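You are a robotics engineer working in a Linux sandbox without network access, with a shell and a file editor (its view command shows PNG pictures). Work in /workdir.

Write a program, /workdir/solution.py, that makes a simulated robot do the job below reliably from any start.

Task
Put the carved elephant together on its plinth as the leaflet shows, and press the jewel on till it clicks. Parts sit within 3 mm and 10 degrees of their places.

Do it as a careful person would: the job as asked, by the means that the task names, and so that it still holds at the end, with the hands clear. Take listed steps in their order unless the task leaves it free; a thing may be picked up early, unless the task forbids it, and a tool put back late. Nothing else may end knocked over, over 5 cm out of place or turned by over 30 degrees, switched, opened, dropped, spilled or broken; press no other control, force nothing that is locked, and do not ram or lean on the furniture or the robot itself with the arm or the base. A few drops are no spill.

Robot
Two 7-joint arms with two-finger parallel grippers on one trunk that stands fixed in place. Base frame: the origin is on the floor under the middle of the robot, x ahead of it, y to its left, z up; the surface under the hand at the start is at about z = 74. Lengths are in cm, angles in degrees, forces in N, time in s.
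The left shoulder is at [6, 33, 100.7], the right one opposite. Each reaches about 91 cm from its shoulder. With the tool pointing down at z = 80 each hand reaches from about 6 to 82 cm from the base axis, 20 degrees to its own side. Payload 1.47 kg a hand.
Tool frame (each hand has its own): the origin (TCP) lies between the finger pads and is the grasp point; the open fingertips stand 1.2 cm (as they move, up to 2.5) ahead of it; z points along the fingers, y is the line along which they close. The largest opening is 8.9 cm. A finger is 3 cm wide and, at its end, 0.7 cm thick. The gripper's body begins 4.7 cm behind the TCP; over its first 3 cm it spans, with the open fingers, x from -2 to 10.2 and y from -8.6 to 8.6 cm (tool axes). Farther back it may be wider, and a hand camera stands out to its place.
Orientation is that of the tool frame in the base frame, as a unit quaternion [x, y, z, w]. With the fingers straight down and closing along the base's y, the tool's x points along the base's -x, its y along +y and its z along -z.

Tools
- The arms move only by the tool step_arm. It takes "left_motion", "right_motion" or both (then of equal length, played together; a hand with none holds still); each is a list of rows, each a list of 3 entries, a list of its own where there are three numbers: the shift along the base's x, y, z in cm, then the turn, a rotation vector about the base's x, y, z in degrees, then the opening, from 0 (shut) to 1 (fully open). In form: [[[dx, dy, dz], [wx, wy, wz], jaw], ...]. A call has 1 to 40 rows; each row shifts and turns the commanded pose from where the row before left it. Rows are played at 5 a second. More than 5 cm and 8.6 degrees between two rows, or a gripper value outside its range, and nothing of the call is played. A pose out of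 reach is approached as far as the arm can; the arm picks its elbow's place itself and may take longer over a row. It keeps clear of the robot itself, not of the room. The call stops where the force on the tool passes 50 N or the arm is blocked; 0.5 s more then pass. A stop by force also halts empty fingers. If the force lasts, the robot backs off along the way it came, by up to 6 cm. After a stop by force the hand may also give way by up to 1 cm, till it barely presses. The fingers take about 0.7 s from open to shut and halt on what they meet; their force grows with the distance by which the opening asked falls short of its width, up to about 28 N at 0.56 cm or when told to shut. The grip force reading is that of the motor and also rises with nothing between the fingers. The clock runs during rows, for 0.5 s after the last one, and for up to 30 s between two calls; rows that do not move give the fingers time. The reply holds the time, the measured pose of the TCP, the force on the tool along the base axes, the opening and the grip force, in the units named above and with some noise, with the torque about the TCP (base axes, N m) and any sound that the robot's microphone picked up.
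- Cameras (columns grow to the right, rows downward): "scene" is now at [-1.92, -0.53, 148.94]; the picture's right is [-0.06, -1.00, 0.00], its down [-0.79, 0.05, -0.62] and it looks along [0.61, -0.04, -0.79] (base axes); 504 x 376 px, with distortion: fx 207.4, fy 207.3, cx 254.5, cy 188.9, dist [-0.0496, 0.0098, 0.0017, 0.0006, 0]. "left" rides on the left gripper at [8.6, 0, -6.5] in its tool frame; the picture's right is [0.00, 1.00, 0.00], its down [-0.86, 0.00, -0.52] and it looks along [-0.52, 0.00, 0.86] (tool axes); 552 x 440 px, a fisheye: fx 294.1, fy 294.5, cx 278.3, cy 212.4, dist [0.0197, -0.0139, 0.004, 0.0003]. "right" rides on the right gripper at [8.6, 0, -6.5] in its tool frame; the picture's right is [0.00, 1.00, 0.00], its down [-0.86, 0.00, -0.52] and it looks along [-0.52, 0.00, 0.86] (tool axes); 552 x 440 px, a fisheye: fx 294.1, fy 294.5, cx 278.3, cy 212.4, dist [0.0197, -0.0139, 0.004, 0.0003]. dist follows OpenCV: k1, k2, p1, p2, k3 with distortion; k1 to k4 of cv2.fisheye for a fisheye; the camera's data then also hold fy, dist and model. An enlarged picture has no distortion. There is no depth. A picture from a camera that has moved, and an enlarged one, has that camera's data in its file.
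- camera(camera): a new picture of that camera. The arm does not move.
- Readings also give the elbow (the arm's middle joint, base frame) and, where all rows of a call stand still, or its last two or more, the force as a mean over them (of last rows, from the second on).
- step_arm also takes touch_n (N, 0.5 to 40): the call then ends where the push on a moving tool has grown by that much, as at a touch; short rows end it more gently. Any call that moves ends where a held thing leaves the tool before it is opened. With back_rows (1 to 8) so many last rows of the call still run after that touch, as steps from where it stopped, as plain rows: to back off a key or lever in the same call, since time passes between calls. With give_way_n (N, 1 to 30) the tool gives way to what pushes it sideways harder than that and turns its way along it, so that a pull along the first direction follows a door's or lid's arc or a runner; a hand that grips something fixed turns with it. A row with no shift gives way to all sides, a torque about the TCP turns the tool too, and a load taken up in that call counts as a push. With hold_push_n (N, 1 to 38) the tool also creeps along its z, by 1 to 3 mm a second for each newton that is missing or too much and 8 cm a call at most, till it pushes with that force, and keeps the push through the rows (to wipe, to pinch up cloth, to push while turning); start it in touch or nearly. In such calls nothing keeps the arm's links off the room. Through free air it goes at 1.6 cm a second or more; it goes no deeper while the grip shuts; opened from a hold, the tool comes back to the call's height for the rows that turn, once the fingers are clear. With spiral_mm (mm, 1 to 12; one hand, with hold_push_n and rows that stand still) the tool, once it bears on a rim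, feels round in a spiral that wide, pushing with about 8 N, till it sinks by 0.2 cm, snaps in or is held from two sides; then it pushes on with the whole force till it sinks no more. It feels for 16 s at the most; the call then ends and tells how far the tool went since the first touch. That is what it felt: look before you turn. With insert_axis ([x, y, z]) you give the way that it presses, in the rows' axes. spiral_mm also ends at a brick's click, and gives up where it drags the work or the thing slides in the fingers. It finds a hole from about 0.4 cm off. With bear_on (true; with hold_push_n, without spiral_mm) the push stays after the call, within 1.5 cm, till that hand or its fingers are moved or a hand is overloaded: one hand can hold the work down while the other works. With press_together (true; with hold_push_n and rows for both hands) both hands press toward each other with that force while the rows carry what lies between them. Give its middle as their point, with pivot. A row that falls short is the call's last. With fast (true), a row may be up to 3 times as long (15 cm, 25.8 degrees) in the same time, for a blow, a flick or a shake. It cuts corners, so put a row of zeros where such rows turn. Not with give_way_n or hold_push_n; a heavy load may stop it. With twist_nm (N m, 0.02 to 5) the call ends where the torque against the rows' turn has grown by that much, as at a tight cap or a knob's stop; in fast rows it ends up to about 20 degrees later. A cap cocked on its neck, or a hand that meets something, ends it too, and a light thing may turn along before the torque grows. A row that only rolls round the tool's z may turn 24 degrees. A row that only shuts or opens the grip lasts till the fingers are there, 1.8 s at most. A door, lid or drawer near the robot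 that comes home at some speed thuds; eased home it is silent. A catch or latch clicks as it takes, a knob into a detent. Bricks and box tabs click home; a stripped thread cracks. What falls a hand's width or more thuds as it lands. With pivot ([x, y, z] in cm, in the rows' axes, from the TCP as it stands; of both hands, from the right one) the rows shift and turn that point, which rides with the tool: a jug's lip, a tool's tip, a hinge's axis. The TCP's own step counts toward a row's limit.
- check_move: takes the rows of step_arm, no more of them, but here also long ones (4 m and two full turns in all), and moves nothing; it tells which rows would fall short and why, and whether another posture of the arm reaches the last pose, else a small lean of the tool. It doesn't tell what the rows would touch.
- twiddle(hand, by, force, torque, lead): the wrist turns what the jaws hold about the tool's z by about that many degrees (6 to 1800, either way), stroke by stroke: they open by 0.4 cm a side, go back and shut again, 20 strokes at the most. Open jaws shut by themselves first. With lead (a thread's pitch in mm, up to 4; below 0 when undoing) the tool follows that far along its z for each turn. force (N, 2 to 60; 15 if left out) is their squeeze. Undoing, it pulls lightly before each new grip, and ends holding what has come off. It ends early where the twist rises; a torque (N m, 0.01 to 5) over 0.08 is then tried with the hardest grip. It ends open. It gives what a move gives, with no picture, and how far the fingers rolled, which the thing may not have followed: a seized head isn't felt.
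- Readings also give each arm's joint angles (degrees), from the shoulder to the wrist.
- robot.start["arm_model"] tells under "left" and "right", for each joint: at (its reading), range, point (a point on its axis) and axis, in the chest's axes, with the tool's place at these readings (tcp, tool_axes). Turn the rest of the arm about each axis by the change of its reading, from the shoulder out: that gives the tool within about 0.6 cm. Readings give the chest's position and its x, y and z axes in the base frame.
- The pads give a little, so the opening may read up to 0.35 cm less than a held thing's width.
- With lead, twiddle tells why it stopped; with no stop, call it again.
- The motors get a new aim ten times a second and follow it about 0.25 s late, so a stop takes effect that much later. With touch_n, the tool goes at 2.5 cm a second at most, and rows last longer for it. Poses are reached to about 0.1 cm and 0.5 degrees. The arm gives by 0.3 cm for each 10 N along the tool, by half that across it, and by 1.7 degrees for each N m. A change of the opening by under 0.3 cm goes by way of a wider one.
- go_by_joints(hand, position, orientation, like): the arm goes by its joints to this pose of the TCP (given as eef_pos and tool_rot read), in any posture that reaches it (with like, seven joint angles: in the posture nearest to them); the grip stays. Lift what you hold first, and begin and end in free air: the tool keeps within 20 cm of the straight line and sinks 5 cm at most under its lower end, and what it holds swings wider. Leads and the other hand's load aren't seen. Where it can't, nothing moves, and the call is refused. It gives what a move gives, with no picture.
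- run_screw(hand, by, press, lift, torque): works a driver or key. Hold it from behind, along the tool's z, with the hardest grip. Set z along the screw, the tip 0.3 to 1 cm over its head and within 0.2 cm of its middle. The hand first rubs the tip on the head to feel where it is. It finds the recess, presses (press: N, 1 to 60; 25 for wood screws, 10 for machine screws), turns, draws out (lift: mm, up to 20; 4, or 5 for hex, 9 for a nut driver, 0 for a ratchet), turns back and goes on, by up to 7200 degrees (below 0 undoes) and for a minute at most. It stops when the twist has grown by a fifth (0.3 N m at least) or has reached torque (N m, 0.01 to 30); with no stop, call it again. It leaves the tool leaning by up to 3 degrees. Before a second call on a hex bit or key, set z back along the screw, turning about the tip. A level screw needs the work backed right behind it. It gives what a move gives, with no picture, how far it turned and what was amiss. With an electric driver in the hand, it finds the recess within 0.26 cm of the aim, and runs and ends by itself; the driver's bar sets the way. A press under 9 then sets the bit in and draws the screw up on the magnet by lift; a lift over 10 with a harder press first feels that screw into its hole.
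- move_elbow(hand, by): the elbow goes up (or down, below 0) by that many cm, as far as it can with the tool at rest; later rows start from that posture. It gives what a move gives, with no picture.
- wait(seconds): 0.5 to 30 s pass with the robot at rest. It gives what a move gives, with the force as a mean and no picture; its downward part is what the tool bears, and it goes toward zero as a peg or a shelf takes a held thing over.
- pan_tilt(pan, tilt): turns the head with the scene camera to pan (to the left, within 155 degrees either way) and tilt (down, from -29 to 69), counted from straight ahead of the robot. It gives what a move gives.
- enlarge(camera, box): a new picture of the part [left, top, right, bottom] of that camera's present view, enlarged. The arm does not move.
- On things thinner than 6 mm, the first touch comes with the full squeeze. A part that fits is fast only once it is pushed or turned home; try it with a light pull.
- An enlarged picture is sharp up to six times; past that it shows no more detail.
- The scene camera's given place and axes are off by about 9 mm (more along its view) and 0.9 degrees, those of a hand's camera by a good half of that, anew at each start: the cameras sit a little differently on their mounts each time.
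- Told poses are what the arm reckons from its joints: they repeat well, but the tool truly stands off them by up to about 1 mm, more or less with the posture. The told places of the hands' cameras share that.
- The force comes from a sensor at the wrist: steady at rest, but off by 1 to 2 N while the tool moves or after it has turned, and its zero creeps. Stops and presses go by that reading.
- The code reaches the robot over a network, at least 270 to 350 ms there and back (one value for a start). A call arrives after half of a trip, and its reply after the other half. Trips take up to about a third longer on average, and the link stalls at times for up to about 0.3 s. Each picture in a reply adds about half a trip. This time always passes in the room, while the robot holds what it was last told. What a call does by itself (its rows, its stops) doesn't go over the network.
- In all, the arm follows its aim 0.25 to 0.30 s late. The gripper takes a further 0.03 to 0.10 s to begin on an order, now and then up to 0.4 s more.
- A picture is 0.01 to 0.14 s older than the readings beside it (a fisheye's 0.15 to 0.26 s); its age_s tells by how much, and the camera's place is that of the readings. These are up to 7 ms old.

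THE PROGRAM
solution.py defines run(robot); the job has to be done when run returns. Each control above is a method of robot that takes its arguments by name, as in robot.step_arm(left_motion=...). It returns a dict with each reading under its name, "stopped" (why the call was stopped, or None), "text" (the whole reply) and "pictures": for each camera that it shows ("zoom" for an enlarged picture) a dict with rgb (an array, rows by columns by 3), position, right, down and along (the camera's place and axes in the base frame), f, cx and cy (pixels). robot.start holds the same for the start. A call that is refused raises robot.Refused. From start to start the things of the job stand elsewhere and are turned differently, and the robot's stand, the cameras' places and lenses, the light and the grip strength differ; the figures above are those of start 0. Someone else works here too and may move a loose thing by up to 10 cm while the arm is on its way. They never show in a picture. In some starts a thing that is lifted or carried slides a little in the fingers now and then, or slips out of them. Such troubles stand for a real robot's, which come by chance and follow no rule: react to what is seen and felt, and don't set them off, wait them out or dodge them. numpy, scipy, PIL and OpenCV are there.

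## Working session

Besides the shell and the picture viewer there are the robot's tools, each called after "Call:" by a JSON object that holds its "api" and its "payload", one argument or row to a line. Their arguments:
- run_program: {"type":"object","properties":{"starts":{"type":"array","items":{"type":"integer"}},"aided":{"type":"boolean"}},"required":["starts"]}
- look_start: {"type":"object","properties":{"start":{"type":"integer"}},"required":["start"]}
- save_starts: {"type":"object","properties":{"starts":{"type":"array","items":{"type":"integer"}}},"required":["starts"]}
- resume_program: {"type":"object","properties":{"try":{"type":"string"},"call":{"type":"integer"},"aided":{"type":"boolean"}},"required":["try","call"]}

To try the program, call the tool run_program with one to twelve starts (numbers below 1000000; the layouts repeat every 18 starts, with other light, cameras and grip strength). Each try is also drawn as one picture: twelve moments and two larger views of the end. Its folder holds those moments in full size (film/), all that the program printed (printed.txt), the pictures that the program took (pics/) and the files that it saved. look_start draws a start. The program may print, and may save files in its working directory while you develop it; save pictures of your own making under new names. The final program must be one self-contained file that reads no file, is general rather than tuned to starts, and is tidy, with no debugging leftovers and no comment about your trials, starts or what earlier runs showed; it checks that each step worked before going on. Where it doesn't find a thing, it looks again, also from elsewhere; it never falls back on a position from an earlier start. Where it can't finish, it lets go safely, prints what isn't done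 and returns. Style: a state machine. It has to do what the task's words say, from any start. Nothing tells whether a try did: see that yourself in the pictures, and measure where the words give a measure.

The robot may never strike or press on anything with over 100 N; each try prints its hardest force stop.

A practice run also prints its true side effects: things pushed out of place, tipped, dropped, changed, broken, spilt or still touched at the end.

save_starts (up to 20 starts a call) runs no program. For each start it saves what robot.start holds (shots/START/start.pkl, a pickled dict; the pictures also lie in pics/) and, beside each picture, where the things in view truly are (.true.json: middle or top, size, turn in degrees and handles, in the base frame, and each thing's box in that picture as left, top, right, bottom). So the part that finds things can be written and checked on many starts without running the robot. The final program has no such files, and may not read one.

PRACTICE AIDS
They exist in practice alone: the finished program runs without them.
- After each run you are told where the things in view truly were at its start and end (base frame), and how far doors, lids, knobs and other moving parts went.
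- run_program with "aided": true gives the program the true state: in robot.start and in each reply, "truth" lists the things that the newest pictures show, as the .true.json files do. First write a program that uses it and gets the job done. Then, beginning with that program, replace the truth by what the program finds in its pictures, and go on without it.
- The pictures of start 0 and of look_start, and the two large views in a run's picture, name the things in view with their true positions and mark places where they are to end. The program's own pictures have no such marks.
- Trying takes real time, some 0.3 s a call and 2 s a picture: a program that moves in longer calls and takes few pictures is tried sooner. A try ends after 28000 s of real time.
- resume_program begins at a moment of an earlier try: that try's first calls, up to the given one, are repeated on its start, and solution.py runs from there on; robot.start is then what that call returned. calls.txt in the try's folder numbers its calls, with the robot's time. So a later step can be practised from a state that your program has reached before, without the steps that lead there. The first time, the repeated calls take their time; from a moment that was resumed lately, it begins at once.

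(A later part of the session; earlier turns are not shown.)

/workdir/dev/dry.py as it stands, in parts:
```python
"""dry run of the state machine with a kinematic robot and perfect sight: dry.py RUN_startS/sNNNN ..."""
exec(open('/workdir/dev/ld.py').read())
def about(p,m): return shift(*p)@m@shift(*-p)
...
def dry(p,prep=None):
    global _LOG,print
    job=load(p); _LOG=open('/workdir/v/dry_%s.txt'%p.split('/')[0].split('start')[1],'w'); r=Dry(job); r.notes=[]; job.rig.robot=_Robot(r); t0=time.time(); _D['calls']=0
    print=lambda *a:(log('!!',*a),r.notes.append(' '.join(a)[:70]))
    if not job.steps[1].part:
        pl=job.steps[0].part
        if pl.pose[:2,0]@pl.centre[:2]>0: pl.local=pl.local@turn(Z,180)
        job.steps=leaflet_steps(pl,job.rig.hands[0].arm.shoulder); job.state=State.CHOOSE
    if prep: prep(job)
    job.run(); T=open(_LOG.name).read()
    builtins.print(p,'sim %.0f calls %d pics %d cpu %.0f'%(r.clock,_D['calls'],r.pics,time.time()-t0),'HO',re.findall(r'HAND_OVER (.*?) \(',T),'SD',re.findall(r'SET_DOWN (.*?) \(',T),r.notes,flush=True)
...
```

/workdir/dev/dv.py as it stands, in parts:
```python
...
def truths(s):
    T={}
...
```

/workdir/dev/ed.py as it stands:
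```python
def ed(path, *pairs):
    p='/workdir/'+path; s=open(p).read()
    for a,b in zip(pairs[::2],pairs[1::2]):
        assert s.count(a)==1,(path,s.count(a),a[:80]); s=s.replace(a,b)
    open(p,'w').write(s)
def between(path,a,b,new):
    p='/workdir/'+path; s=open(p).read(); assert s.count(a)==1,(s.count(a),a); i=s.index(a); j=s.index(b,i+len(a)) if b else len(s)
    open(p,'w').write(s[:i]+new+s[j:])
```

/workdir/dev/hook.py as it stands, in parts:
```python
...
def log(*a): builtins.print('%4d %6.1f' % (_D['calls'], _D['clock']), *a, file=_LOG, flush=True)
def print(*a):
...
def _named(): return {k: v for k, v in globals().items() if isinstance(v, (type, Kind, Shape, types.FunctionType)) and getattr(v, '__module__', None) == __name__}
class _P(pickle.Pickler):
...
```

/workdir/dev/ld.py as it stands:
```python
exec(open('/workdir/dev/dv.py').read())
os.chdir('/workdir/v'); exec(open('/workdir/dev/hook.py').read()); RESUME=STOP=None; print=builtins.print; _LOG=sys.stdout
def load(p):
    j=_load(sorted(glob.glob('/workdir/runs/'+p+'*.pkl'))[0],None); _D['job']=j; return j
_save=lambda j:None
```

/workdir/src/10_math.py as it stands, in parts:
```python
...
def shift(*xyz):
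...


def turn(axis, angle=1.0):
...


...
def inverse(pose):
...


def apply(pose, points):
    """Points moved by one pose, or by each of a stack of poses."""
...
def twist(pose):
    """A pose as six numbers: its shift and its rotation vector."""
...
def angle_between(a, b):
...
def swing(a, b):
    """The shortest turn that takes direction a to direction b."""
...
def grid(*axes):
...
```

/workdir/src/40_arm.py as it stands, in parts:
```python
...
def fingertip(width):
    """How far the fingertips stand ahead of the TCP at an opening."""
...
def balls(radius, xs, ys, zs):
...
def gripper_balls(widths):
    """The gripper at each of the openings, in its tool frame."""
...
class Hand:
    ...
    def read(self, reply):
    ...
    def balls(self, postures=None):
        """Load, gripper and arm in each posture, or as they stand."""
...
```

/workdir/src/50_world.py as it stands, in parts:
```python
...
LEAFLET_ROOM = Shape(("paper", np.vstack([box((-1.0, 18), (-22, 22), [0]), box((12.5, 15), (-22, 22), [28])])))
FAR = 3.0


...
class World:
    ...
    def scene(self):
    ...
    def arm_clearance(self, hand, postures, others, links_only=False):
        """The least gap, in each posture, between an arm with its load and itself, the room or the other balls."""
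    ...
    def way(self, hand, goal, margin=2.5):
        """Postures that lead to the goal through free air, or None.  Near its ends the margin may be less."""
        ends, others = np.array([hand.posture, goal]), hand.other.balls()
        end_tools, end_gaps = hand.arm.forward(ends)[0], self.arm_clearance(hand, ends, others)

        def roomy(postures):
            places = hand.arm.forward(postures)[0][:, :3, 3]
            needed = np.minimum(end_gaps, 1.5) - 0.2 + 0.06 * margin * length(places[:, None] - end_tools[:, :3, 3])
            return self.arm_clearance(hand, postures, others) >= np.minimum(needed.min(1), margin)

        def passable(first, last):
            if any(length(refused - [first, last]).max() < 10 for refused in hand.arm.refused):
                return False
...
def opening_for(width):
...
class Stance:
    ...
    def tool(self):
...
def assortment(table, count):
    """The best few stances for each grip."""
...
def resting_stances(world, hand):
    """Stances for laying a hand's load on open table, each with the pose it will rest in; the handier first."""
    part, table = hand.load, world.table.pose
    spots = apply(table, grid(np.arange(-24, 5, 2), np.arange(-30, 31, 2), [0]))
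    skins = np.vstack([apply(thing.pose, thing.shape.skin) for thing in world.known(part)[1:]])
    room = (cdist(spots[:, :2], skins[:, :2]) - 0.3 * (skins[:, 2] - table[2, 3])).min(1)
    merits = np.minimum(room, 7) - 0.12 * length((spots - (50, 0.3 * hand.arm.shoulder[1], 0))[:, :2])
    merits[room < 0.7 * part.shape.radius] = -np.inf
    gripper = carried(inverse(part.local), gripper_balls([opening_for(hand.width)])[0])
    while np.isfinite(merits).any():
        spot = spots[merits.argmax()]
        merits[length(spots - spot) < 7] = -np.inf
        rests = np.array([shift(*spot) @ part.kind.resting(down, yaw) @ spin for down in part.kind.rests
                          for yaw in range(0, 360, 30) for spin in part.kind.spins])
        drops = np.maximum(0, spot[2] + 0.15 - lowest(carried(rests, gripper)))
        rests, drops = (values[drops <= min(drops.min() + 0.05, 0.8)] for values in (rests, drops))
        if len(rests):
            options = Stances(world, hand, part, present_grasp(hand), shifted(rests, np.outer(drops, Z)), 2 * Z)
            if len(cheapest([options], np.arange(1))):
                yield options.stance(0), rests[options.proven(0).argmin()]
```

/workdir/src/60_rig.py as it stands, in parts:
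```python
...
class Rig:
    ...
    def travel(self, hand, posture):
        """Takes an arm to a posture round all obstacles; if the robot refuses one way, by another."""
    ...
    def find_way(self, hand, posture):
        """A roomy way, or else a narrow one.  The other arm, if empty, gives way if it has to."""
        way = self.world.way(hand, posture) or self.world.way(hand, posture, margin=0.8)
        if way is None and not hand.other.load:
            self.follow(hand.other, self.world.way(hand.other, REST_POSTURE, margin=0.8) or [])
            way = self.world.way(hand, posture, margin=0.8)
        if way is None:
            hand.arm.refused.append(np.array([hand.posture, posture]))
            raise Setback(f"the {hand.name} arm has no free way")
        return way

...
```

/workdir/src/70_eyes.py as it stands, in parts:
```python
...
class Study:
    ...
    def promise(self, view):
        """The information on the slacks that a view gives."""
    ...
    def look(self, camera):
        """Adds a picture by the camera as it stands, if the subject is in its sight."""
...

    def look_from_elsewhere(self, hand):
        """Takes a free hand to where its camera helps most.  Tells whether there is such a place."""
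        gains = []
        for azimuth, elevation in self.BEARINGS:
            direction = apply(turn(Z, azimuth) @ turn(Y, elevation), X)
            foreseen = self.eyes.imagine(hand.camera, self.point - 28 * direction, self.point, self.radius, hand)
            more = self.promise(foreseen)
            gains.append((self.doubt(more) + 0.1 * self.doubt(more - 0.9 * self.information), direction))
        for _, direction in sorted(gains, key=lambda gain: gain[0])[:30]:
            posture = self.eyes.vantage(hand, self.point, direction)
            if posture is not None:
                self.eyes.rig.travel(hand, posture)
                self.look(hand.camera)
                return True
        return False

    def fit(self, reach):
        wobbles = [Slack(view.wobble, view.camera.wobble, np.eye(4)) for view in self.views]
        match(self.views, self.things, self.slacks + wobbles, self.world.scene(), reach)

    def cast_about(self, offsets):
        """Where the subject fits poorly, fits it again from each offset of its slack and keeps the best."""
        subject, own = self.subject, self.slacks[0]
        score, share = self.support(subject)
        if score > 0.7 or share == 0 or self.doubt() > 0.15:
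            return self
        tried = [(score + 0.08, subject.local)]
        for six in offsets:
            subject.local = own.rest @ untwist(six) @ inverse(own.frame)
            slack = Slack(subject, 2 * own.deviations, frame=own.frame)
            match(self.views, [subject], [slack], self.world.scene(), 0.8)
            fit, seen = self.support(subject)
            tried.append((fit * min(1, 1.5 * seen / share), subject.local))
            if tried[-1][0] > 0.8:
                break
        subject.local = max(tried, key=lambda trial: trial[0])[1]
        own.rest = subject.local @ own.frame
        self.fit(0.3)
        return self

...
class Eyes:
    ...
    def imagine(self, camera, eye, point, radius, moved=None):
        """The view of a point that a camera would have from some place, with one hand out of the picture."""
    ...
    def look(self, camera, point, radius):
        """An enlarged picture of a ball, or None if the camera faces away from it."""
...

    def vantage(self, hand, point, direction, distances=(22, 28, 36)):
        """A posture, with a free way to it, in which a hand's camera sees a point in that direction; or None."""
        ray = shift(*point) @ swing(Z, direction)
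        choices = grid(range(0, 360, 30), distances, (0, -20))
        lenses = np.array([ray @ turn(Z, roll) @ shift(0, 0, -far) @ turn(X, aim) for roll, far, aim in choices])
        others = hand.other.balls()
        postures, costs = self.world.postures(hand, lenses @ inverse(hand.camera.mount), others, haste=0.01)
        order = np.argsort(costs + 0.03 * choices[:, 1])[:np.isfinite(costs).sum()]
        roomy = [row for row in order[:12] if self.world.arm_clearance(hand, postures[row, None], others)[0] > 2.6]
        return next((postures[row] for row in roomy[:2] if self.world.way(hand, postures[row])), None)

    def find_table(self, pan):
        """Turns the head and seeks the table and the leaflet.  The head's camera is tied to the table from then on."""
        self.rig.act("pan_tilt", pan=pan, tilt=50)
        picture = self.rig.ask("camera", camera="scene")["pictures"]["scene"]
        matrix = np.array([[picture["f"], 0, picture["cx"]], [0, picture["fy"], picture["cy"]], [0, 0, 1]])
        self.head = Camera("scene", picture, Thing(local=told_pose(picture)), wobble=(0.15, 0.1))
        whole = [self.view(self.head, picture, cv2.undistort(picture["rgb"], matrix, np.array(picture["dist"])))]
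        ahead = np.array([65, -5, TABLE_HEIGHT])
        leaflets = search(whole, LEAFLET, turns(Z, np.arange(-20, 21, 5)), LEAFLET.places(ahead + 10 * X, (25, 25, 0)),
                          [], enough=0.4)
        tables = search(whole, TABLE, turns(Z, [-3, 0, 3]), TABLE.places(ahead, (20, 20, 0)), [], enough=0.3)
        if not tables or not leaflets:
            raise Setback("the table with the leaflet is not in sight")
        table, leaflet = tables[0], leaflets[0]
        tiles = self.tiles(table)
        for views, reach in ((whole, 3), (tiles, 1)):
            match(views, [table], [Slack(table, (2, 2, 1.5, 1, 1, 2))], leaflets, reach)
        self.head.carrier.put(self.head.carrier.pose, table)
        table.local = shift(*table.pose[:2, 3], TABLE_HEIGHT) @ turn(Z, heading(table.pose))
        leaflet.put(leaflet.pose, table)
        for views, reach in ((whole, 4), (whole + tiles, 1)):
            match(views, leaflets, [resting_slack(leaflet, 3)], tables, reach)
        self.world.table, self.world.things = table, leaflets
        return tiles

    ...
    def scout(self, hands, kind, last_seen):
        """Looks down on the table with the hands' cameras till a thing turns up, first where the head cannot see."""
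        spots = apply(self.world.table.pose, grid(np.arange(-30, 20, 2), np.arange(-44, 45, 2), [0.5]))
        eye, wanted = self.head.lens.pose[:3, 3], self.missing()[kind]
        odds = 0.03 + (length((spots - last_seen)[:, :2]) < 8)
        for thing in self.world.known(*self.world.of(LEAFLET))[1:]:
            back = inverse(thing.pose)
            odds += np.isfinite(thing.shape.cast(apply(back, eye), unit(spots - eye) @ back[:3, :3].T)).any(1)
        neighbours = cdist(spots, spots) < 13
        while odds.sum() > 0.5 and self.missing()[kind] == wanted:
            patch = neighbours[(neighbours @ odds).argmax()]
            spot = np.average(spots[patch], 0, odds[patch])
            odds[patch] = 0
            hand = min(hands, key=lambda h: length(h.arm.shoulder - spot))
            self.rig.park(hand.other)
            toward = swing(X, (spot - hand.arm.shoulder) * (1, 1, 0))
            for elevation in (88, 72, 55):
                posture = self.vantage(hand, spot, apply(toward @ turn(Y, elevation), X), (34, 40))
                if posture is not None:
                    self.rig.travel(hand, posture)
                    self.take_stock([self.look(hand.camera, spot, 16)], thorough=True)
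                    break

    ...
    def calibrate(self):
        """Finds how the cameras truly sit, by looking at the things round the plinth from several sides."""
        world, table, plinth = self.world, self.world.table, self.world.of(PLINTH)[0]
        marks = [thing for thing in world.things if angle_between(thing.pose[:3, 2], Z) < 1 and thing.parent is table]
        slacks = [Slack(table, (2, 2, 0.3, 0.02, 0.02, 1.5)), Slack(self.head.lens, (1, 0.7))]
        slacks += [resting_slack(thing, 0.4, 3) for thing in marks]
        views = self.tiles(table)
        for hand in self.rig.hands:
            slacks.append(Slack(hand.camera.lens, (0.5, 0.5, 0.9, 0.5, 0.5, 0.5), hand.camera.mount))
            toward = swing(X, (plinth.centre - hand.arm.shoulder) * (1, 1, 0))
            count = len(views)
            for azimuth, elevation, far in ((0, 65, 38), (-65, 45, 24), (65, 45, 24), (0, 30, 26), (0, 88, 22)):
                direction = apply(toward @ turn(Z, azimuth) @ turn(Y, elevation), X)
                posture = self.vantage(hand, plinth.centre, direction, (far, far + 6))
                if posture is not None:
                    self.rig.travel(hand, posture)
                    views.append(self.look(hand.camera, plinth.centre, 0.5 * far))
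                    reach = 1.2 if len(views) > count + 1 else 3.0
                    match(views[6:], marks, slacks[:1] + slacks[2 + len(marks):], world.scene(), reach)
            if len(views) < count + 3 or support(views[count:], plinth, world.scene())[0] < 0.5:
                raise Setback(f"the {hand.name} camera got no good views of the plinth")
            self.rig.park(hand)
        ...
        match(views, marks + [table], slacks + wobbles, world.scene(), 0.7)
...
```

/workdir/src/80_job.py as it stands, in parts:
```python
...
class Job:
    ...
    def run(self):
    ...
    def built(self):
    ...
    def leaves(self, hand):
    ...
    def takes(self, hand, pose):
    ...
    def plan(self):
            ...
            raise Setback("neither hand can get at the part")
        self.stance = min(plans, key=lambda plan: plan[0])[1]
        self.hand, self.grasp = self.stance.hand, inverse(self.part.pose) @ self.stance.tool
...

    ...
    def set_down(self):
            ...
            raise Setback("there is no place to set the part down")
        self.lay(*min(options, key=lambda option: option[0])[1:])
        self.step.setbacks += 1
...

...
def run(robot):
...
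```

```bash
cd /workdir; export OMP_NUM_THREADS=1 OPENBLAS_NUM_THREADS=1; sed -n 1,30p src/10_math.py; python3 - <<'E'
exec(open('dev/ed.py').read())
between('src/70_eyes.py','    def look_from_elsewhere','    def fit(','''    def look_from_elsewhere(self, hand):
        """Takes a free hand to a handy place where its camera helps much.  Tells whether there is such a place."""
        doubts, options = [], []
        for azimuth, elevation in self.BEARINGS:
            direction = apply(turn(Z, azimuth) @ turn(Y, elevation), X)
            foreseen = self.eyes.imagine(hand.camera, self.point - 28 * direction, self.point, self.radius, hand)
            more = self.promise(foreseen)
            doubts.append((self.doubt(more) + 0.1 * self.doubt(more - 0.9 * self.information), direction))
        for doubt, direction in sorted(doubts, key=first):
            if len(options) < 16:
                options += [(cost + 5 * np.log(doubt), posture)
                            for cost, posture in self.eyes.vantages(hand, self.point, direction)]
        if not self.eyes.take_vantage(hand, options):
            return False
        self.look(hand.camera)
        return True

''')
between('src/70_eyes.py','    def vantage(self','    def find_table','''    def vantages(self, hand, point, direction, distances=(22, 28, 36)):
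        """The best few postures, each after its cost, in which a hand's camera sees a point in that direction."""
        ray = shift(*point) @ swing(Z, direction)
        choices = grid(range(0, 360, 30), distances, (0, -20))
        lenses = np.array([ray @ turn(Z, roll) @ shift(0, 0, -far) @ turn(X, aim) for roll, far, aim in choices])
        others = hand.other.balls()
        postures, costs = self.world.postures(hand, lenses @ inverse(hand.camera.mount), others, haste=0.01)
        costs += 0.03 * choices[:, 1]
        rows = np.argsort(costs)[:min(np.isfinite(costs).sum(), 12)]
        rows = rows[self.world.arm_clearance(hand, postures[rows], others) > 2.6][:2]
        return list(zip(costs[rows], postures[rows]))

    def take_vantage(self, hand, options):
        """Takes a hand to the best of some vantages to which there is a short way.  Tells whether there is one."""
        for _, posture in sorted(options, key=first)[:10]:
            if len(self.world.way(hand, posture) or ()) in (1, 2):
                self.rig.travel(hand, posture)
                return True
        return False

''')
ed('src/70_eyes.py','''                posture = self.vantage(hand, spot, apply(toward @ turn(Y, elevation), X), (34, 40))
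                if posture is not None:
                    self.rig.travel(hand, posture)
''','''                if self.take_vantage(hand, self.vantages(hand, spot, apply(toward @ turn(Y, elevation), X), (34, 40))):
''','''                posture = self.vantage(hand, plinth.centre, direction, (far, far + 6))
                if posture is not None:
                    self.rig.travel(hand, posture)
''','''                if self.take_vantage(hand, self.vantages(hand, plinth.centre, direction, (far, far + 6))):
''')
ed('src/50_world.py','''        ends, others = np.array([hand.posture, goal]), hand.other.balls()
''','''        ends = np.array([hand.posture, goal])
        others = hand.other.balls() + (0, 0, 0, margin - NARROW if hand.other.load else 0)
''','FAR = 3.0\n','NARROW, FAR = 0.8, 3.0\n',
'''Near its ends the margin may be less."""''','''Near its ends the margin may be less.

        A hand that is at work is given more room, so that the way back stays open when it has moved a little.
        """''',
'''gripper_balls([opening_for(hand.width)])[0])
    while''','''np.vstack(gripper_balls([hand.width, opening_for(hand.width)])))
    while''')
s=open('src/60_rig.py').read().replace('margin=0.8','NARROW'); open('src/60_rig.py','w').write(s)
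s=open('src/80_job.py').read().replace('key=lambda plan: plan[0]','key=first').replace('key=lambda option: option[0]','key=first'); open('src/80_job.py','w').write(s)
s=open('src/70_eyes.py').read().replace('key=lambda trial: trial[0]','key=first'); open('src/70_eyes.py','w').write(s)
E
grep -n "first" src/*.py | grep -v '"""' | cut -c1-140
```

```text
"""Puts the carved elephant together on its plinth.

Every part has a small solid model.  Models are matched to the edges in the
pictures to tell where a part lies, how it sits in the fingers and whether it
is seated.  The same models give collision-free grasps, views and ways.  One
hand works while the other watches.  The state machine is at the end.

Units: cm, degrees, N.  A pose is a 4 x 4 matrix.
"""
import itertools
import re
from collections import Counter
from contextlib import suppress
from dataclasses import dataclass, replace
from enum import Enum, auto
from functools import cache, cached_property

import cv2
import numpy as np
from scipy.sparse.csgraph import dijkstra
from scipy.spatial import ConvexHull
from scipy.spatial.distance import cdist
from scipy.spatial.transform import Rotation

# ---------------------------------------------------------------- geometry

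X, Y, Z = np.eye(3)
SIDES = (1, -1)
NO_BALLS = np.zeros((0, 4))

src/10_math.py:142:        ends, faces, owner, first = [], [], [], 0
src/10_math.py:148:                ends.append(np.delete(hull.simplices, corner, 1)[keep] + first)
src/10_math.py:151:            first += len(hull.points)
src/30_vision.py:106:        first, last = (apply(pose, shape.points[ends[edges, k]]) for k in (0, 1))
src/30_vision.py:107:        runs = self.project(last) - self.project(first)
src/30_vision.py:112:        points, edges = last[rows] + (first - last)[rows] * left[:, None], edges[rows]
src/50_world.py:82:        def passable(first, last):
src/50_world.py:83:            if any(length(refused - [first, last]).max() < 10 for refused in hand.arm.refused):
src/50_world.py:85:            postures = np.linspace(first, last, 3 + int(length((last - first) * hand.arm.LEVERS) / 1.5))
src/60_rig.py:48:    def glide(self, hand, goal, first=2.0, last=2.0, **options):
src/60_rig.py:56:            row = first if first == last else min(first + 0.3 * marks[-1], last + 0.15 * (size - marks[-1]))
src/70_eyes.py:17:    The first of the slacks is the subject's own.
src/70_eyes.py:64:        for doubt, direction in sorted(doubts, key=first):
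src/70_eyes.py:92:        subject.local = max(tried, key=first)[1]
src/70_eyes.py:165:        for _, posture in sorted(options, key=first)[:10]:
src/80_job.py:168:            self.rig.glide(hand, pose, first=0.2)
src/80_job.py:210:        self.rig.sweep(hand, away, first=0.3)
src/80_job.py:288:        self.stance = min(plans, key=first)[1]
src/80_job.py:316:        self.rig.sweep(hand, above, first=0.2)
src/80_job.py:361:        self.lay(*min(options, key=first)[1:])
```

```bash
cd /workdir; export OMP_NUM_THREADS=1 OPENBLAS_NUM_THREADS=1; sed -i 's/key=first/key=by_score/' src/*.py; python3 - <<'E'
exec(open('dev/ed.py').read())
ed('src/10_math.py','from functools import cache, cached_property\n','from functools import cache, cached_property\nfrom operator import itemgetter\n','NO_BALLS = np.zeros((0, 4))\n','NO_BALLS = np.zeros((0, 4))\nby_score = itemgetter(0)\n')
E
cat v/pk.txt | xargs -P2 -I{} sh -c 'python3 dev/dry.py {} 2>&1 | tail -3 | cut -c1-600'
```

```text
019_start0/s0048_CHOOSE sim 792 calls 753 pics 361 cpu 96 HO ['tail'] SD ['left tusk', 'right tusk', 'tail'] ['The elephant is together and the jewel has clicked.']
019_start1/s0048_CHOOSE sim 720 calls 701 pics 359 cpu 142 HO ['tail'] SD ['left tusk', 'right tusk', 'tail'] ['jewel: neither hand can get at the part', 'jewel: neither hand can get at the part', 'jewel: neither hand can get at the part', 'jewel: neither hand can get at the part', 'jewel: neither hand can get at the part', 'jewel: neither hand can get at the part', 'Not done: jewel']
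019_start2/s0048_CHOOSE sim 750 calls 711 pics 348 cpu 100 HO ['tail'] SD ['left tusk', 'right tusk'] ['The elephant is together and the jewel has clicked.']
019_start3/s0048_CHOOSE sim 552 calls 489 pics 209 cpu 70 HO [] SD ['saddle', 'left tusk', 'left tusk', 'left tusk', 'left tusk', 'left tusk', 'left tusk'] ['Not done: left tusk, right tusk, left ear, right ear, tail, cup, jewel']
019_start4/s0048_CHOOSE sim 656 calls 616 pics 285 cpu 65 HO [] SD ['left tusk', 'right tusk'] ['tail: neither hand can get at the part', 'tail: neither hand can get at the part', 'tail: neither hand can get at the part', 'tail: neither hand can get at the part', 'tail: neither hand can get at the part', 'tail: neither hand can get at the part', 'Not done: tail, cup, jewel']
019_start5/s0049_CHOOSE sim 608 calls 602 pics 294 cpu 69 HO [] SD ['left tusk', 'right tusk'] ['tail: neither hand can get at the part', 'tail: neither hand can get at the part', 'tail: neither hand can get at the part', 'tail: neither hand can get at the part', 'tail: neither hand can get at the part', 'tail: neither hand can get at the part', 'Not done: tail, cup, jewel']
```

```bash
cd /workdir; export OMP_NUM_THREADS=1 OPENBLAS_NUM_THREADS=1; python3 - <<'E'
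exec(open('dev/ed.py').read())
ed('dev/dry.py',"    job.run(); T=","    job.run(); _dump(job,'/workdir/runs/dry/%s.pkl'%p.split('/')[0].split('start')[1]); T=")
ed('dev/ld.py',"_save=lambda j:None","""_save=lambda j:None
def _dump(job,path):
    job.study=None; job.stances={}
    with open(path,'wb') as f:
        p = _P(f); N = _named(); p.ids = {id(v): k for k, v in N.items()}; p.ids.update({id(v.shape): k + '.shape' for k, v in N.items() if isinstance(v, Kind)}); p.dump(job)
def show(s): return '%s c%.1f w%.1f tilt%.0f tip%s dir%s x%s q%s'%(s.hand.name[0],s.cost,s.width,angle_between(s.tool[:3, 2], -Z),apply(s.grasp, [0, 0, fingertip(s.width)]),s.grasp[:3,2],s.grasp[:3,0],s.posture.round())""")
E
mkdir -p runs/dry; grep -E "start[345]" v/pk.txt | xargs -P2 -I{} sh -c 'python3 dev/dry.py {} >/dev/null 2>&1'; cat > v/t.py <<'E'
exec(open('/workdir/dev/ld.py').read())
j=load('dry/3')
for h in j.rig.hands:
    for s in assortment(j.leaves(h),6): print(show(s))
for n in '45':
    j=load('dry/'+n); print(n,twist(j.part.pose), twist(inverse(j.steps[0].part.pose)@j.part.pose))
    j.world.things=[t for t in j.world.things if t not in j.built()[1:]]
    for h in j.rig.hands:
        for s in assortment(j.takes(h,j.part.pose),1): print(show(s))
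E
python3 v/t.py; python3 - <<'E'
import pickle,cv2,numpy as np,json
ims=[]
for s in (3,4,5,9,10,14):
    S=pickle.load(open(f'/workdir/runs/008_start{s}/scene.pkl','rb'))[0]
    best=None
    for p,T in S[1:]:
        for t in T:
            if 'tail' in t['name']:
                d=np.array(t['centre'])-p['position']; v=np.array([p['right'],p['down'],p['along']])@d; u=(v[:2]/v[2]*p['f']+(p['cx'],p['cy']))
                m=min(u[0],u[1],p['rgb'].shape[1]-u[0],p['rgb'].shape[0]-u[1])
                if best is None or m>best[0]: best=m,u,p
    if best: ims.append(cv2.resize(cv2.getRectSubPix(best[2]['rgb'][...,::-1].copy(),(170,170),tuple(map(float,best[1]))),(220,220)))
cv2.imwrite('/workdir/v/a.png',np.hstack(ims)); print(len(ims))
E
```

```text
r c4.4 w0.8 tilt68 tip[-1.4  -0.    0.77] dir[-0.5   0.   -0.87] x[ 0.87  0.   -0.5 ] q[ 28.  33. -31. 120. 110.  69. 150.]
r c4.4 w0.8 tilt68 tip[1.4  0.   0.77] dir[ 0.5   0.   -0.87] x[-0.87  0.   -0.5 ] q[ 28.  33. -31. 120. 110.  69. 150.]
r c4.7 w0.8 tilt74 tip[-1.41  0.    1.14] dir[-0.71  0.   -0.71] x[-0.71  0.    0.71] q[  1.  25.   4. 128. 131.  53. -66.]
r c4.7 w0.8 tilt74 tip[1.41 0.   1.14] dir[ 0.71  0.   -0.71] x[0.71 0.   0.71] q[  1.  25.   4. 128. 131.  53. -66.]
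r c4.7 w0.8 tilt74 tip[1.41 0.   1.14] dir[ 0.71  0.   -0.71] x[-0.71  0.   -0.71] q[  1.  25.   4. 128. 131.  53. 114.]
r c4.7 w0.8 tilt74 tip[-1.41 -0.    1.14] dir[-0.71  0.   -0.71] x[ 0.71  0.   -0.71] q[  1.  25.   4. 128. 131.  53. 114.]
r c3.4 w0.8 tilt39 tip[1.41 0.   1.59] dir[ 0.71  0.   -0.71] x[-0.71  0.   -0.71] q[  -6.   26.   14.  112.   53.   38. -132.]
r c3.4 w0.8 tilt39 tip[-1.41 -0.    1.59] dir[-0.71  0.   -0.71] x[ 0.71  0.   -0.71] q[  -6.   26.   14.  112.   53.   38. -132.]
r c3.5 w0.8 tilt68 tip[-0.97  0.    0.97] dir[-0.5   0.   -0.87] x[-0.87  0.    0.5 ] q[ 29.  32. -32. 121. 110.  70. -30.]
r c3.5 w0.8 tilt68 tip[0.97 0.   0.97] dir[ 0.5   0.   -0.87] x[0.87 0.   0.5 ] q[ 29.  32. -32. 121. 110.  70. -30.]
r c3.6 w0.8 tilt68 tip[-0.97 -0.    0.97] dir[-0.5   0.   -0.87] x[ 0.87  0.   -0.5 ] q[ 29.  32. -32. 121. 110.  70. 150.]
r c3.6 w0.8 tilt68 tip[0.97 0.   0.97] dir[ 0.5   0.   -0.87] x[-0.87  0.   -0.5 ] q[ 29.  32. -32. 121. 110.  70. 150.]
4 [ 69.91 -12.75  73.8   92.25  13.23 -45.77] [  -8.03   -5.95   -0.3    88.07  -77.27 -115.62]
5 [  60.89  -27.55   74.65  -34.35 -104.65   97.43] [ 10.99   5.16   0.57 -84.97  46.5  -53.47]
l c9.5 w1.9 tilt39 tip[-1.13 -0.42 -0.04] dir[-0.71  0.71 -0.  ] x[-0.71 -0.71  0.  ] q[ 35.  69.  21.  60. -58.  20.  42.]
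r c13.2 w2.5 tilt37 tip[-1.36 -0.49 -0.94] dir[-0.39  0.78 -0.49] x[-0.49 -0.62 -0.61] q[  42.   32.  -34.  123.  117.   19. -102.]
r c5.2 w1.9 tilt6 tip[ 0.6   0.25 -0.04] dir[ 0.  1. -0.] x[-1.  0. -0.] q[  2.  32.   3. 106.   6.  44.  42.]
r c12.3 w5.5 tilt9 tip[-1.79 -0.03 -0.9 ] dir[-0.22  0.97  0.13] x[-0.83 -0.25  0.49] q[  7.  35.   0. 104. -13.  42.  90.]Traceback (most recent call last):
  File "<stdin>", line 8, in <module>
TypeError: string indices must be integers, not 'str'
```

View /workdir/v/a.png

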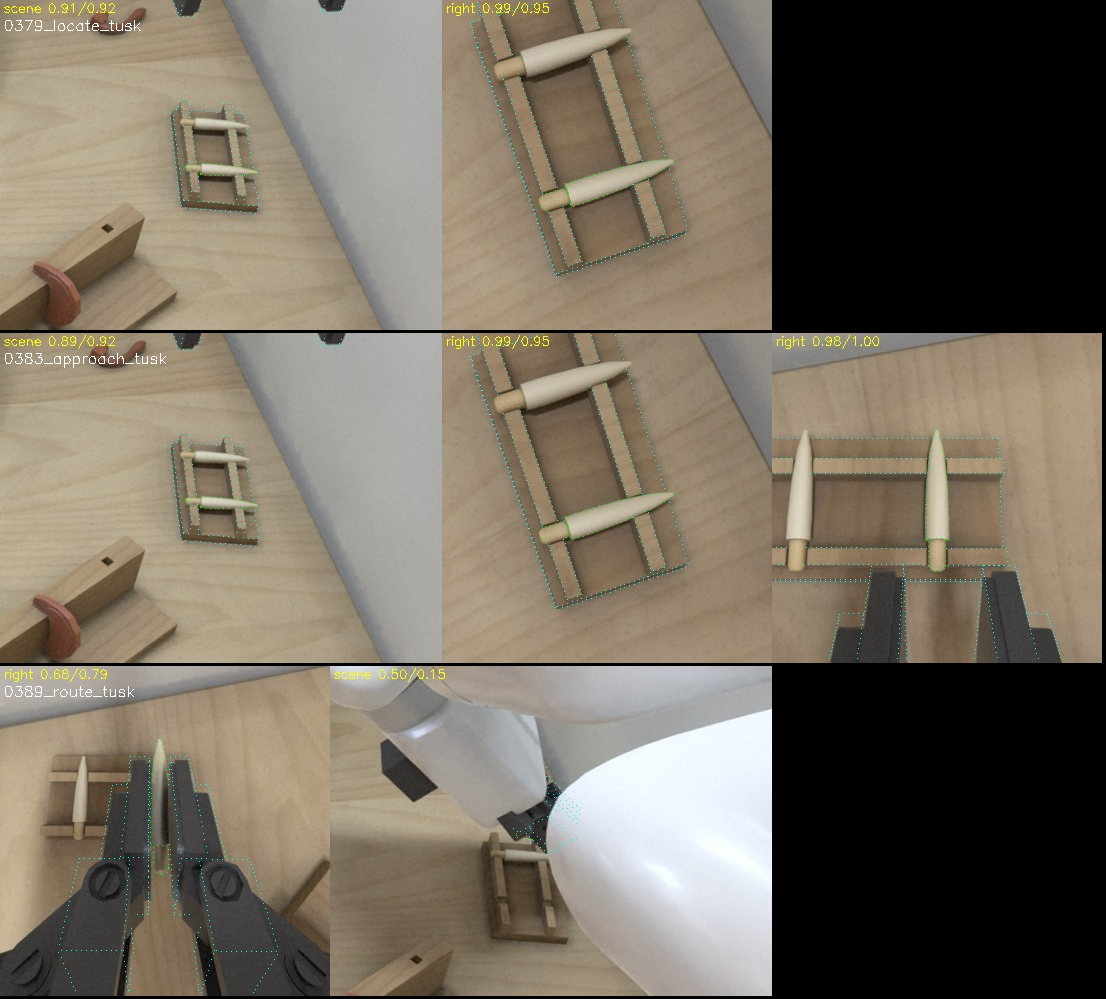

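```bash
cd /workdir; export OMP_NUM_THREADS=1 OPENBLAS_NUM_THREADS=1; python3 - <<'E'
exec(open('/workdir/dev/dv.py').read())
ims=[]
for s in (3,4,5,9,10,14):
    S=pickle.load(open(f'/workdir/runs/008_start{s}/scene.pkl','rb'))[0]
    best=None
    for p,T in S[1:]:
        for t in truths(s):
            if 'tail' in t['name']:
                d=np.array(t['centre'])-p['position']; v=np.array([p['right'],p['down'],p['along']])@d; u=(v[:2]/v[2]*p['f']+(p['cx'],p['cy']))
                m=min(u[0],u[1],p['rgb'].shape[1]-u[0],p['rgb'].shape[0]-u[1])
                if best is None or m>best[0]: best=m,u,p
    if best: ims.append(cv2.resize(cv2.getRectSubPix(best[2]['rgb'][...,::-1].copy(),(170,170),tuple(map(float,best[1]))),(220,220)))
cv2.imwrite('/workdir/v/a.png',(255*(np.hstack(ims)/255)**.7).astype(np.uint8)); print(len(ims))
E
grep -A12 "^def tail_shape" src/20_models.py; grep -A8 "^def plinth_shape" src/20_models.py; sed -n 8,20p src/20_models.py; cat src/35_search.py
```

```text
def tail_shape():
    return Shape(
        ("red", post((0, 0.30, 0.29), (-0.74, 0.30, 0.29), (-0.97, 0.18, 0.17))),
        ("red", post((0, 0.55, 0.54), (0.89, 0.55, 0.54))),
        *tube("red", (-0.35, 0.60, 0.33), (-0.93, 0.62, 0.36), (-1.49, 0.25, 0.35), (-1.83, -0.37, 0.32),
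              (-1.93, -1.14, 0.28), (-1.94, -1.98, 0.30), (-2.04, -2.80, 0.45), (-2.11, -3.23, 0.42),
              (-2.17, -3.68, 0.20), (-2.19, -3.82, 0.08)))


def cup_shape():
    petal = np.vstack([lathe((z, r), count=12) + x * X for z, r, x in
                       ((0, 0.31, 0.90), (0.43, 0.43, 1.38), (1.06, 0.55, 1.55), (1.95, 0.54, 1.55),
                        (CUP_TOP, 0.51, 1.55))])
def plinth_shape():
    return Shape(
        ("dark", loft(3, (0, 9, 5), (0.70, 9, 5), count=72)),
        ("dark", loft(3, (0.70, 8.40, 4.40), (1.60, 8.65, 4.65), (PLINTH_TOP, 8.50, 4.50), count=72)),
        *[("hole", round_hole(PLINTH_TOP, 0.44) + at) for at in LEG_HOLES])


def leg_shape():
    waist = (2.40, 1.00)
HEAD_TOP = 4.40
SADDLE_TOP = 1.30
CUP_TOP = 2.05
PETAL = 30
HOLDER_TOP = 5.20
LEG_HOLES = grid(SIDES, SIDES, [0]) * (3.00, 1.50, 0)
NECK = np.array([8.10, 0, NECK_TOP])
RUMP = np.array([-4.40, 0, 5.20])
EAR_SLOT = np.array([-0.40, 0.90, HEAD_TOP])
TUSK_SOCKET = shift(2.35, 1.74, 1.10) @ turn(Z, 28.5) @ turn(Y, 82.0)
TABLE_HEIGHT = 74.0
TABLE_HALF = np.array([31.8, 45.35, 0])

class Finder:
    """Slides the outline of a kind of thing over the edges that no known thing accounts for."""
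    SECTORS = 16

    def __init__(self, view, kind, known, middle):
        self.view, self.kind = view, kind
        self.shrink = min(1.0, max(2.5 / kind.step, 4) / view.scale(middle))
        self.colours = cv2.resize(view.colours, None, fx=self.shrink, fy=self.shrink, interpolation=cv2.INTER_AREA)
        self.look = np.array(LOOKS[kind.shape.materials[0]])
        self.vivid = self.look[1:].max() > 1
        self.free = ~self.covered(known)
        if self.vivid:
            self.free &= self.tinted(known[0])
        self.maps = {}

    def cells(self, points):
        return np.clip((self.view.project(points) + 0.5) * self.shrink, -1e4, 1e4).astype(np.int32)

    def covered(self, known):
        mask = np.zeros(self.colours.shape[:2], np.uint8)
        for thing in known:
            cells = self.cells(apply(self.view.pose(thing), thing.shape.points))
            if thing.kind is not TABLE and np.abs(cells).max() < 1e4:
                pieces = np.split(cells, np.cumsum([len(piece) for piece in thing.shape.pieces]))
                for material, corners in zip(thing.shape.materials, pieces):
                    if not self.vivid or material == "paper" or max(LOOKS[material]) > 1:
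                        cv2.fillConvexPoly(mask, cv2.convexHull(corners), 1)
        return cv2.dilate(mask, np.ones((5, 5))) > 0

    def tinted(self, table):
        """Where the picture has the sought hue, judged against that of the table."""
        spots = apply(table.pose, grid(*[np.linspace(-1, 1, 40)] * 2, [0]) * TABLE_HALF)
        columns, rows = self.cells(spots[self.view.contains(self.view.project(spots), 2 / self.shrink)]).T
        samples = self.colours[rows, columns][self.free[rows, columns]]
        plain = np.median(samples if len(samples) > 10 else self.colours.reshape(-1, 3), axis=0)
        hue = (self.colours - plain)[..., 1:] @ unit(self.look[1:])
        return cv2.dilate(np.uint8(hue > 0.35), np.ones((7, 7))) > 0

    def edge_distance(self, contrast, sectors, cells):
        """Distance from the cells to the nearest edge with that contrast and direction."""
        signed = length(contrast) > 0.45 and self.kind is not TABLE
        key = tuple(contrast) if signed else None
        if key not in self.maps:
            image = self.colours @ np.float32(unit(contrast) if signed else X + Z * (self.kind is TABLE))
            strength, angle = cv2.cartToPolar(*(cv2.Sobel(image, -1, k, 1 - k, scale=0.25) for k in (1, 0)))
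            strong = self.free & (strength > 0.09 + 0.13 * signed * min(length(contrast), 1.5))
            sector = np.where(strong, angle * self.SECTORS / (2 * np.pi) % self.SECTORS, self.SECTORS).astype(np.uint8)
            count = self.SECTORS if signed else self.SECTORS // 2
            others = [np.uint8(np.append((k - np.arange(self.SECTORS)) % count > 1, 1)) for k in range(count)]
            self.maps[key] = np.array([cv2.distanceTransform(o[sector], cv2.DIST_L2, 3) for o in others]).clip(0, 1e4)
        maps = self.maps[key]
        inside = np.clip(cells, 0, np.array(maps.shape[:0:-1]) - 1)
        return maps[sectors % len(maps), inside[..., 1], inside[..., 0]] + np.abs(cells - inside) @ (1, 1)

    def rate(self, pose, places):
        """How well the thing, in this pose shifted to each of the nearby places, fits the edges."""
        middle = places.mean(0)
        scale = self.view.scale(middle)
        spacing = self.kind.shape.radius * scale / 6
        outline = self.view.outline(Thing(self.kind, shift(*middle) @ pose), [], spacing, margin=-np.inf)
        sectors = np.round(np.arctan2(*outline.normals.T[::-1]) * self.SECTORS / (2 * np.pi)).astype(int)
        cells = self.cells(outline.points + (places - middle)[:, None])
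        total = np.zeros(len(places))
        for contrast in set(map(tuple, outline.contrasts)):
            rows = (outline.contrasts == contrast).all(1)
            distance = self.edge_distance(contrast, sectors[rows], cells[:, rows])
            total += np.exp(-(distance / (0.7 * self.kind.step * scale * self.shrink)) ** 2).sum(1)
        return total / max(len(sectors), 1)

    def guesses(self, poses, places):
        """The best (score, pose) for each pose in each patch of the places that has edges all round."""
        centres = self.cells(places + apply(poses[0], self.kind.shape.centre))
        reach = self.kind.shape.radius * self.view.scale(places) * self.shrink
        edges = self.edge_distance(-self.look, np.arange(self.SECTORS)[:, None], centres)
        places = places[(edges < reach).sum(0) >= 7]
        patches = np.floor(places[:, :2] / (7 + self.kind.shape.radius)) @ (1, 1000)
        for patch, pose in itertools.product(np.unique(patches), poses):
            scores = self.rate(pose, places[patches == patch])
            yield scores.max(), shift(*places[patches == patch][scores.argmax()]) @ pose


def resting_slack(thing, along=1.0, yaw=10.0):
    """Slack for a loose thing.  Unless it stands upright or lies in its holder it may be leaning on something."""
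    if thing.parent and thing.parent.kind in BERTHS:
        _, berths, play = BERTHS[thing.parent.kind]
        return Slack(thing, play, min(berths, key=lambda berth: length(berth[:3, 3] - thing.local[:3, 3])))
    axis, is_round = thing.pose[:3, 2], thing.kind.period == ROUND
    if angle_between(axis, Z) < 2:
        deviations = along, along, 0.02, 0.1, 0.1, 0.01 if is_round else yaw
    else:
        deviations = along, along, 0.25, 0.01 if is_round else 6.0, 6.0, yaw
    frame = shift(*thing.centre) @ turn(Z, np.degrees(np.arctan2(axis[1], axis[0])))
    return Slack(thing, deviations, frame=inverse(thing.pose) @ frame)


def overlap(thing, others):
    """How deep a thing sticks in the others."""
    skin = apply(thing.pose, np.vstack([thing.shape.skin, [piece.mean(0) for piece in thing.shape.pieces]]))
    return -min([0] + [other.shape.distance(apply(inverse(other.pose), skin), 0.1).min() for other in others])


def search(views, kind, poses, places, known, count=1, enough=0.55, riders=()):
    """Up to so many things that the views show in about one of the poses, shifted to one of the places.

    The known things begin with the table.  Riders, each (kind, local pose), are what stands on the sought thing.
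    """
    centres = places + apply(poses[0], kind.shape.centre)
    margins = np.array([view.margin(view.project(centres)) for view in views])
    guesses = []
    for number, view in enumerate(views):
        share = places[(margins.argmax(0) == number) & (margins.max(0) > 0)]
        if len(share):
            guesses += Finder(view, kind, known, share.mean(0)).guesses(poses, share)
    tried = {}
    for guess, pose in sorted(guesses, key=lambda g: -g[0]):
        thing = Thing(kind, pose)
        if len(tried) == 4 + 3 * count or guess < 0.25:
            break
        rivals = [score for other, score in tried.items() if length(thing.centre - other.centre) < 2]
        if len(rivals) < 4 and max(rivals, default=0) < 0.8 and overlap(thing, known) < 1.2:
            seeing = [view for view in views if view.contains(view.project(thing.centre), -20)]
            group = [thing] + [Thing(*rider, thing) for rider in riders]
            match(seeing, group, [resting_slack(thing)], known + group, 1.5 * kind.step)
            score, share = support(seeing, thing, known + group)
            tried[thing] = score * min(1, 0.6 + share)
    found = []
    for thing in sorted(tried, key=tried.get, reverse=True):
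        if tried[thing] > enough and overlap(thing, known + found) < 0.4:
            found.append(thing)
    return found[:count]

Traceback (most recent call last):
  File "<stdin>", line 9, in <module>
TypeError: string indices must be integers, not 'str'
```

View /workdir/v/a.png

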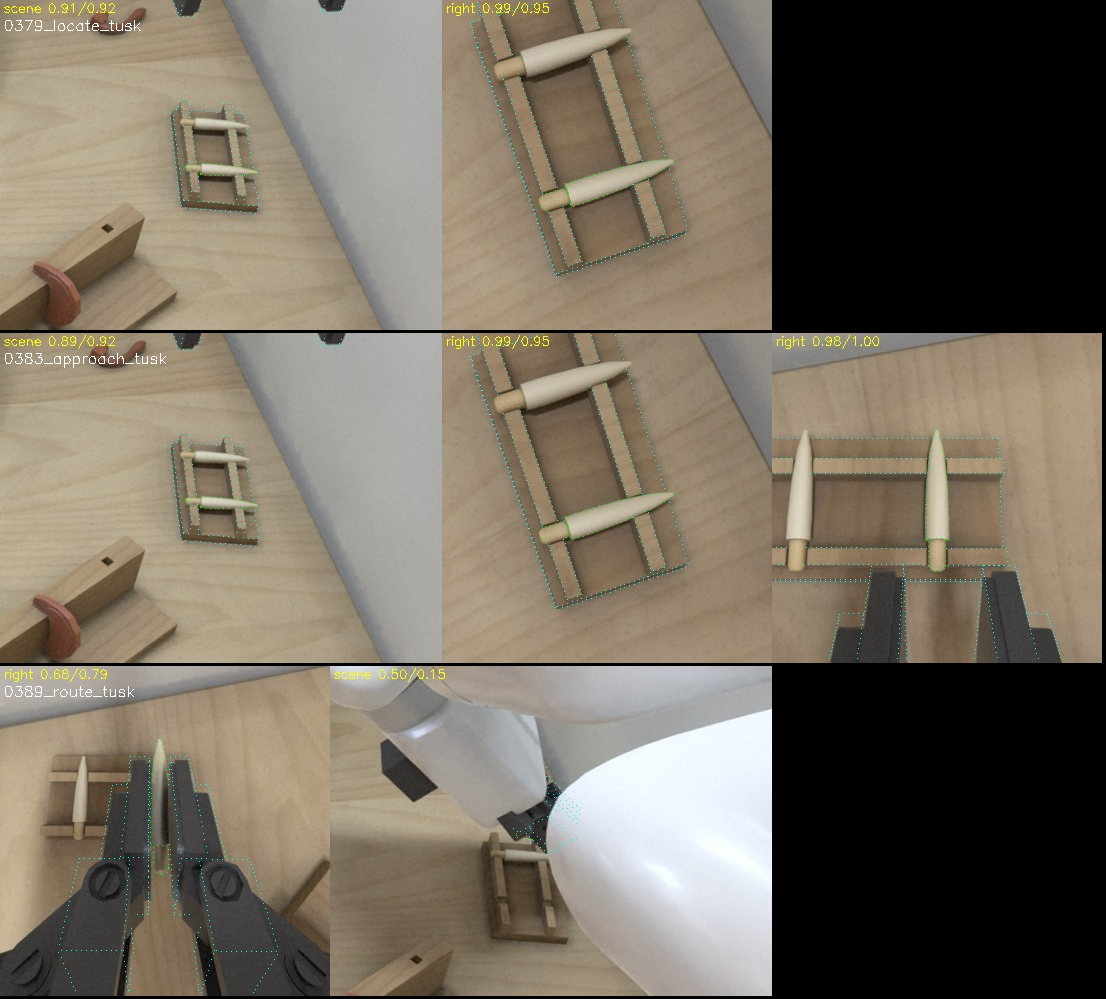

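```bash
cd /workdir; export OMP_NUM_THREADS=1 OPENBLAS_NUM_THREADS=1; rm v/a.png; python3 - <<'E'
exec(open('/workdir/dev/dv.py').read())
ims=[]
for s in (3,4,5,9,10,14):
    S=pickle.load(open(f'/workdir/runs/008_start{s}/scene.pkl','rb'))[0]
    best=None
    for e in S[1:]:
        p=e['pic']
        for t in truths(s):
            if 'tail' in t['name']:
                d=np.array(t['centre'])-p['position']; v=np.array([p['right'],p['down'],p['along']])@d; u=(v[:2]/v[2]*p['f']+(p['cx'],p['cy']))
                m=min(u[0],u[1],p['rgb'].shape[1]-u[0],p['rgb'].shape[0]-u[1])
                if best is None or m>best[0]: best=m,u,p
    if best: ims.append(cv2.resize(cv2.getRectSubPix(best[2]['rgb'][...,::-1].copy(),(170,170),tuple(map(float,best[1]))),(220,220)))
cv2.imwrite('/workdir/v/a.png',(255*(np.hstack(ims)/255)**.7).astype(np.uint8)); print(len(ims))
E
```

```text
6
```

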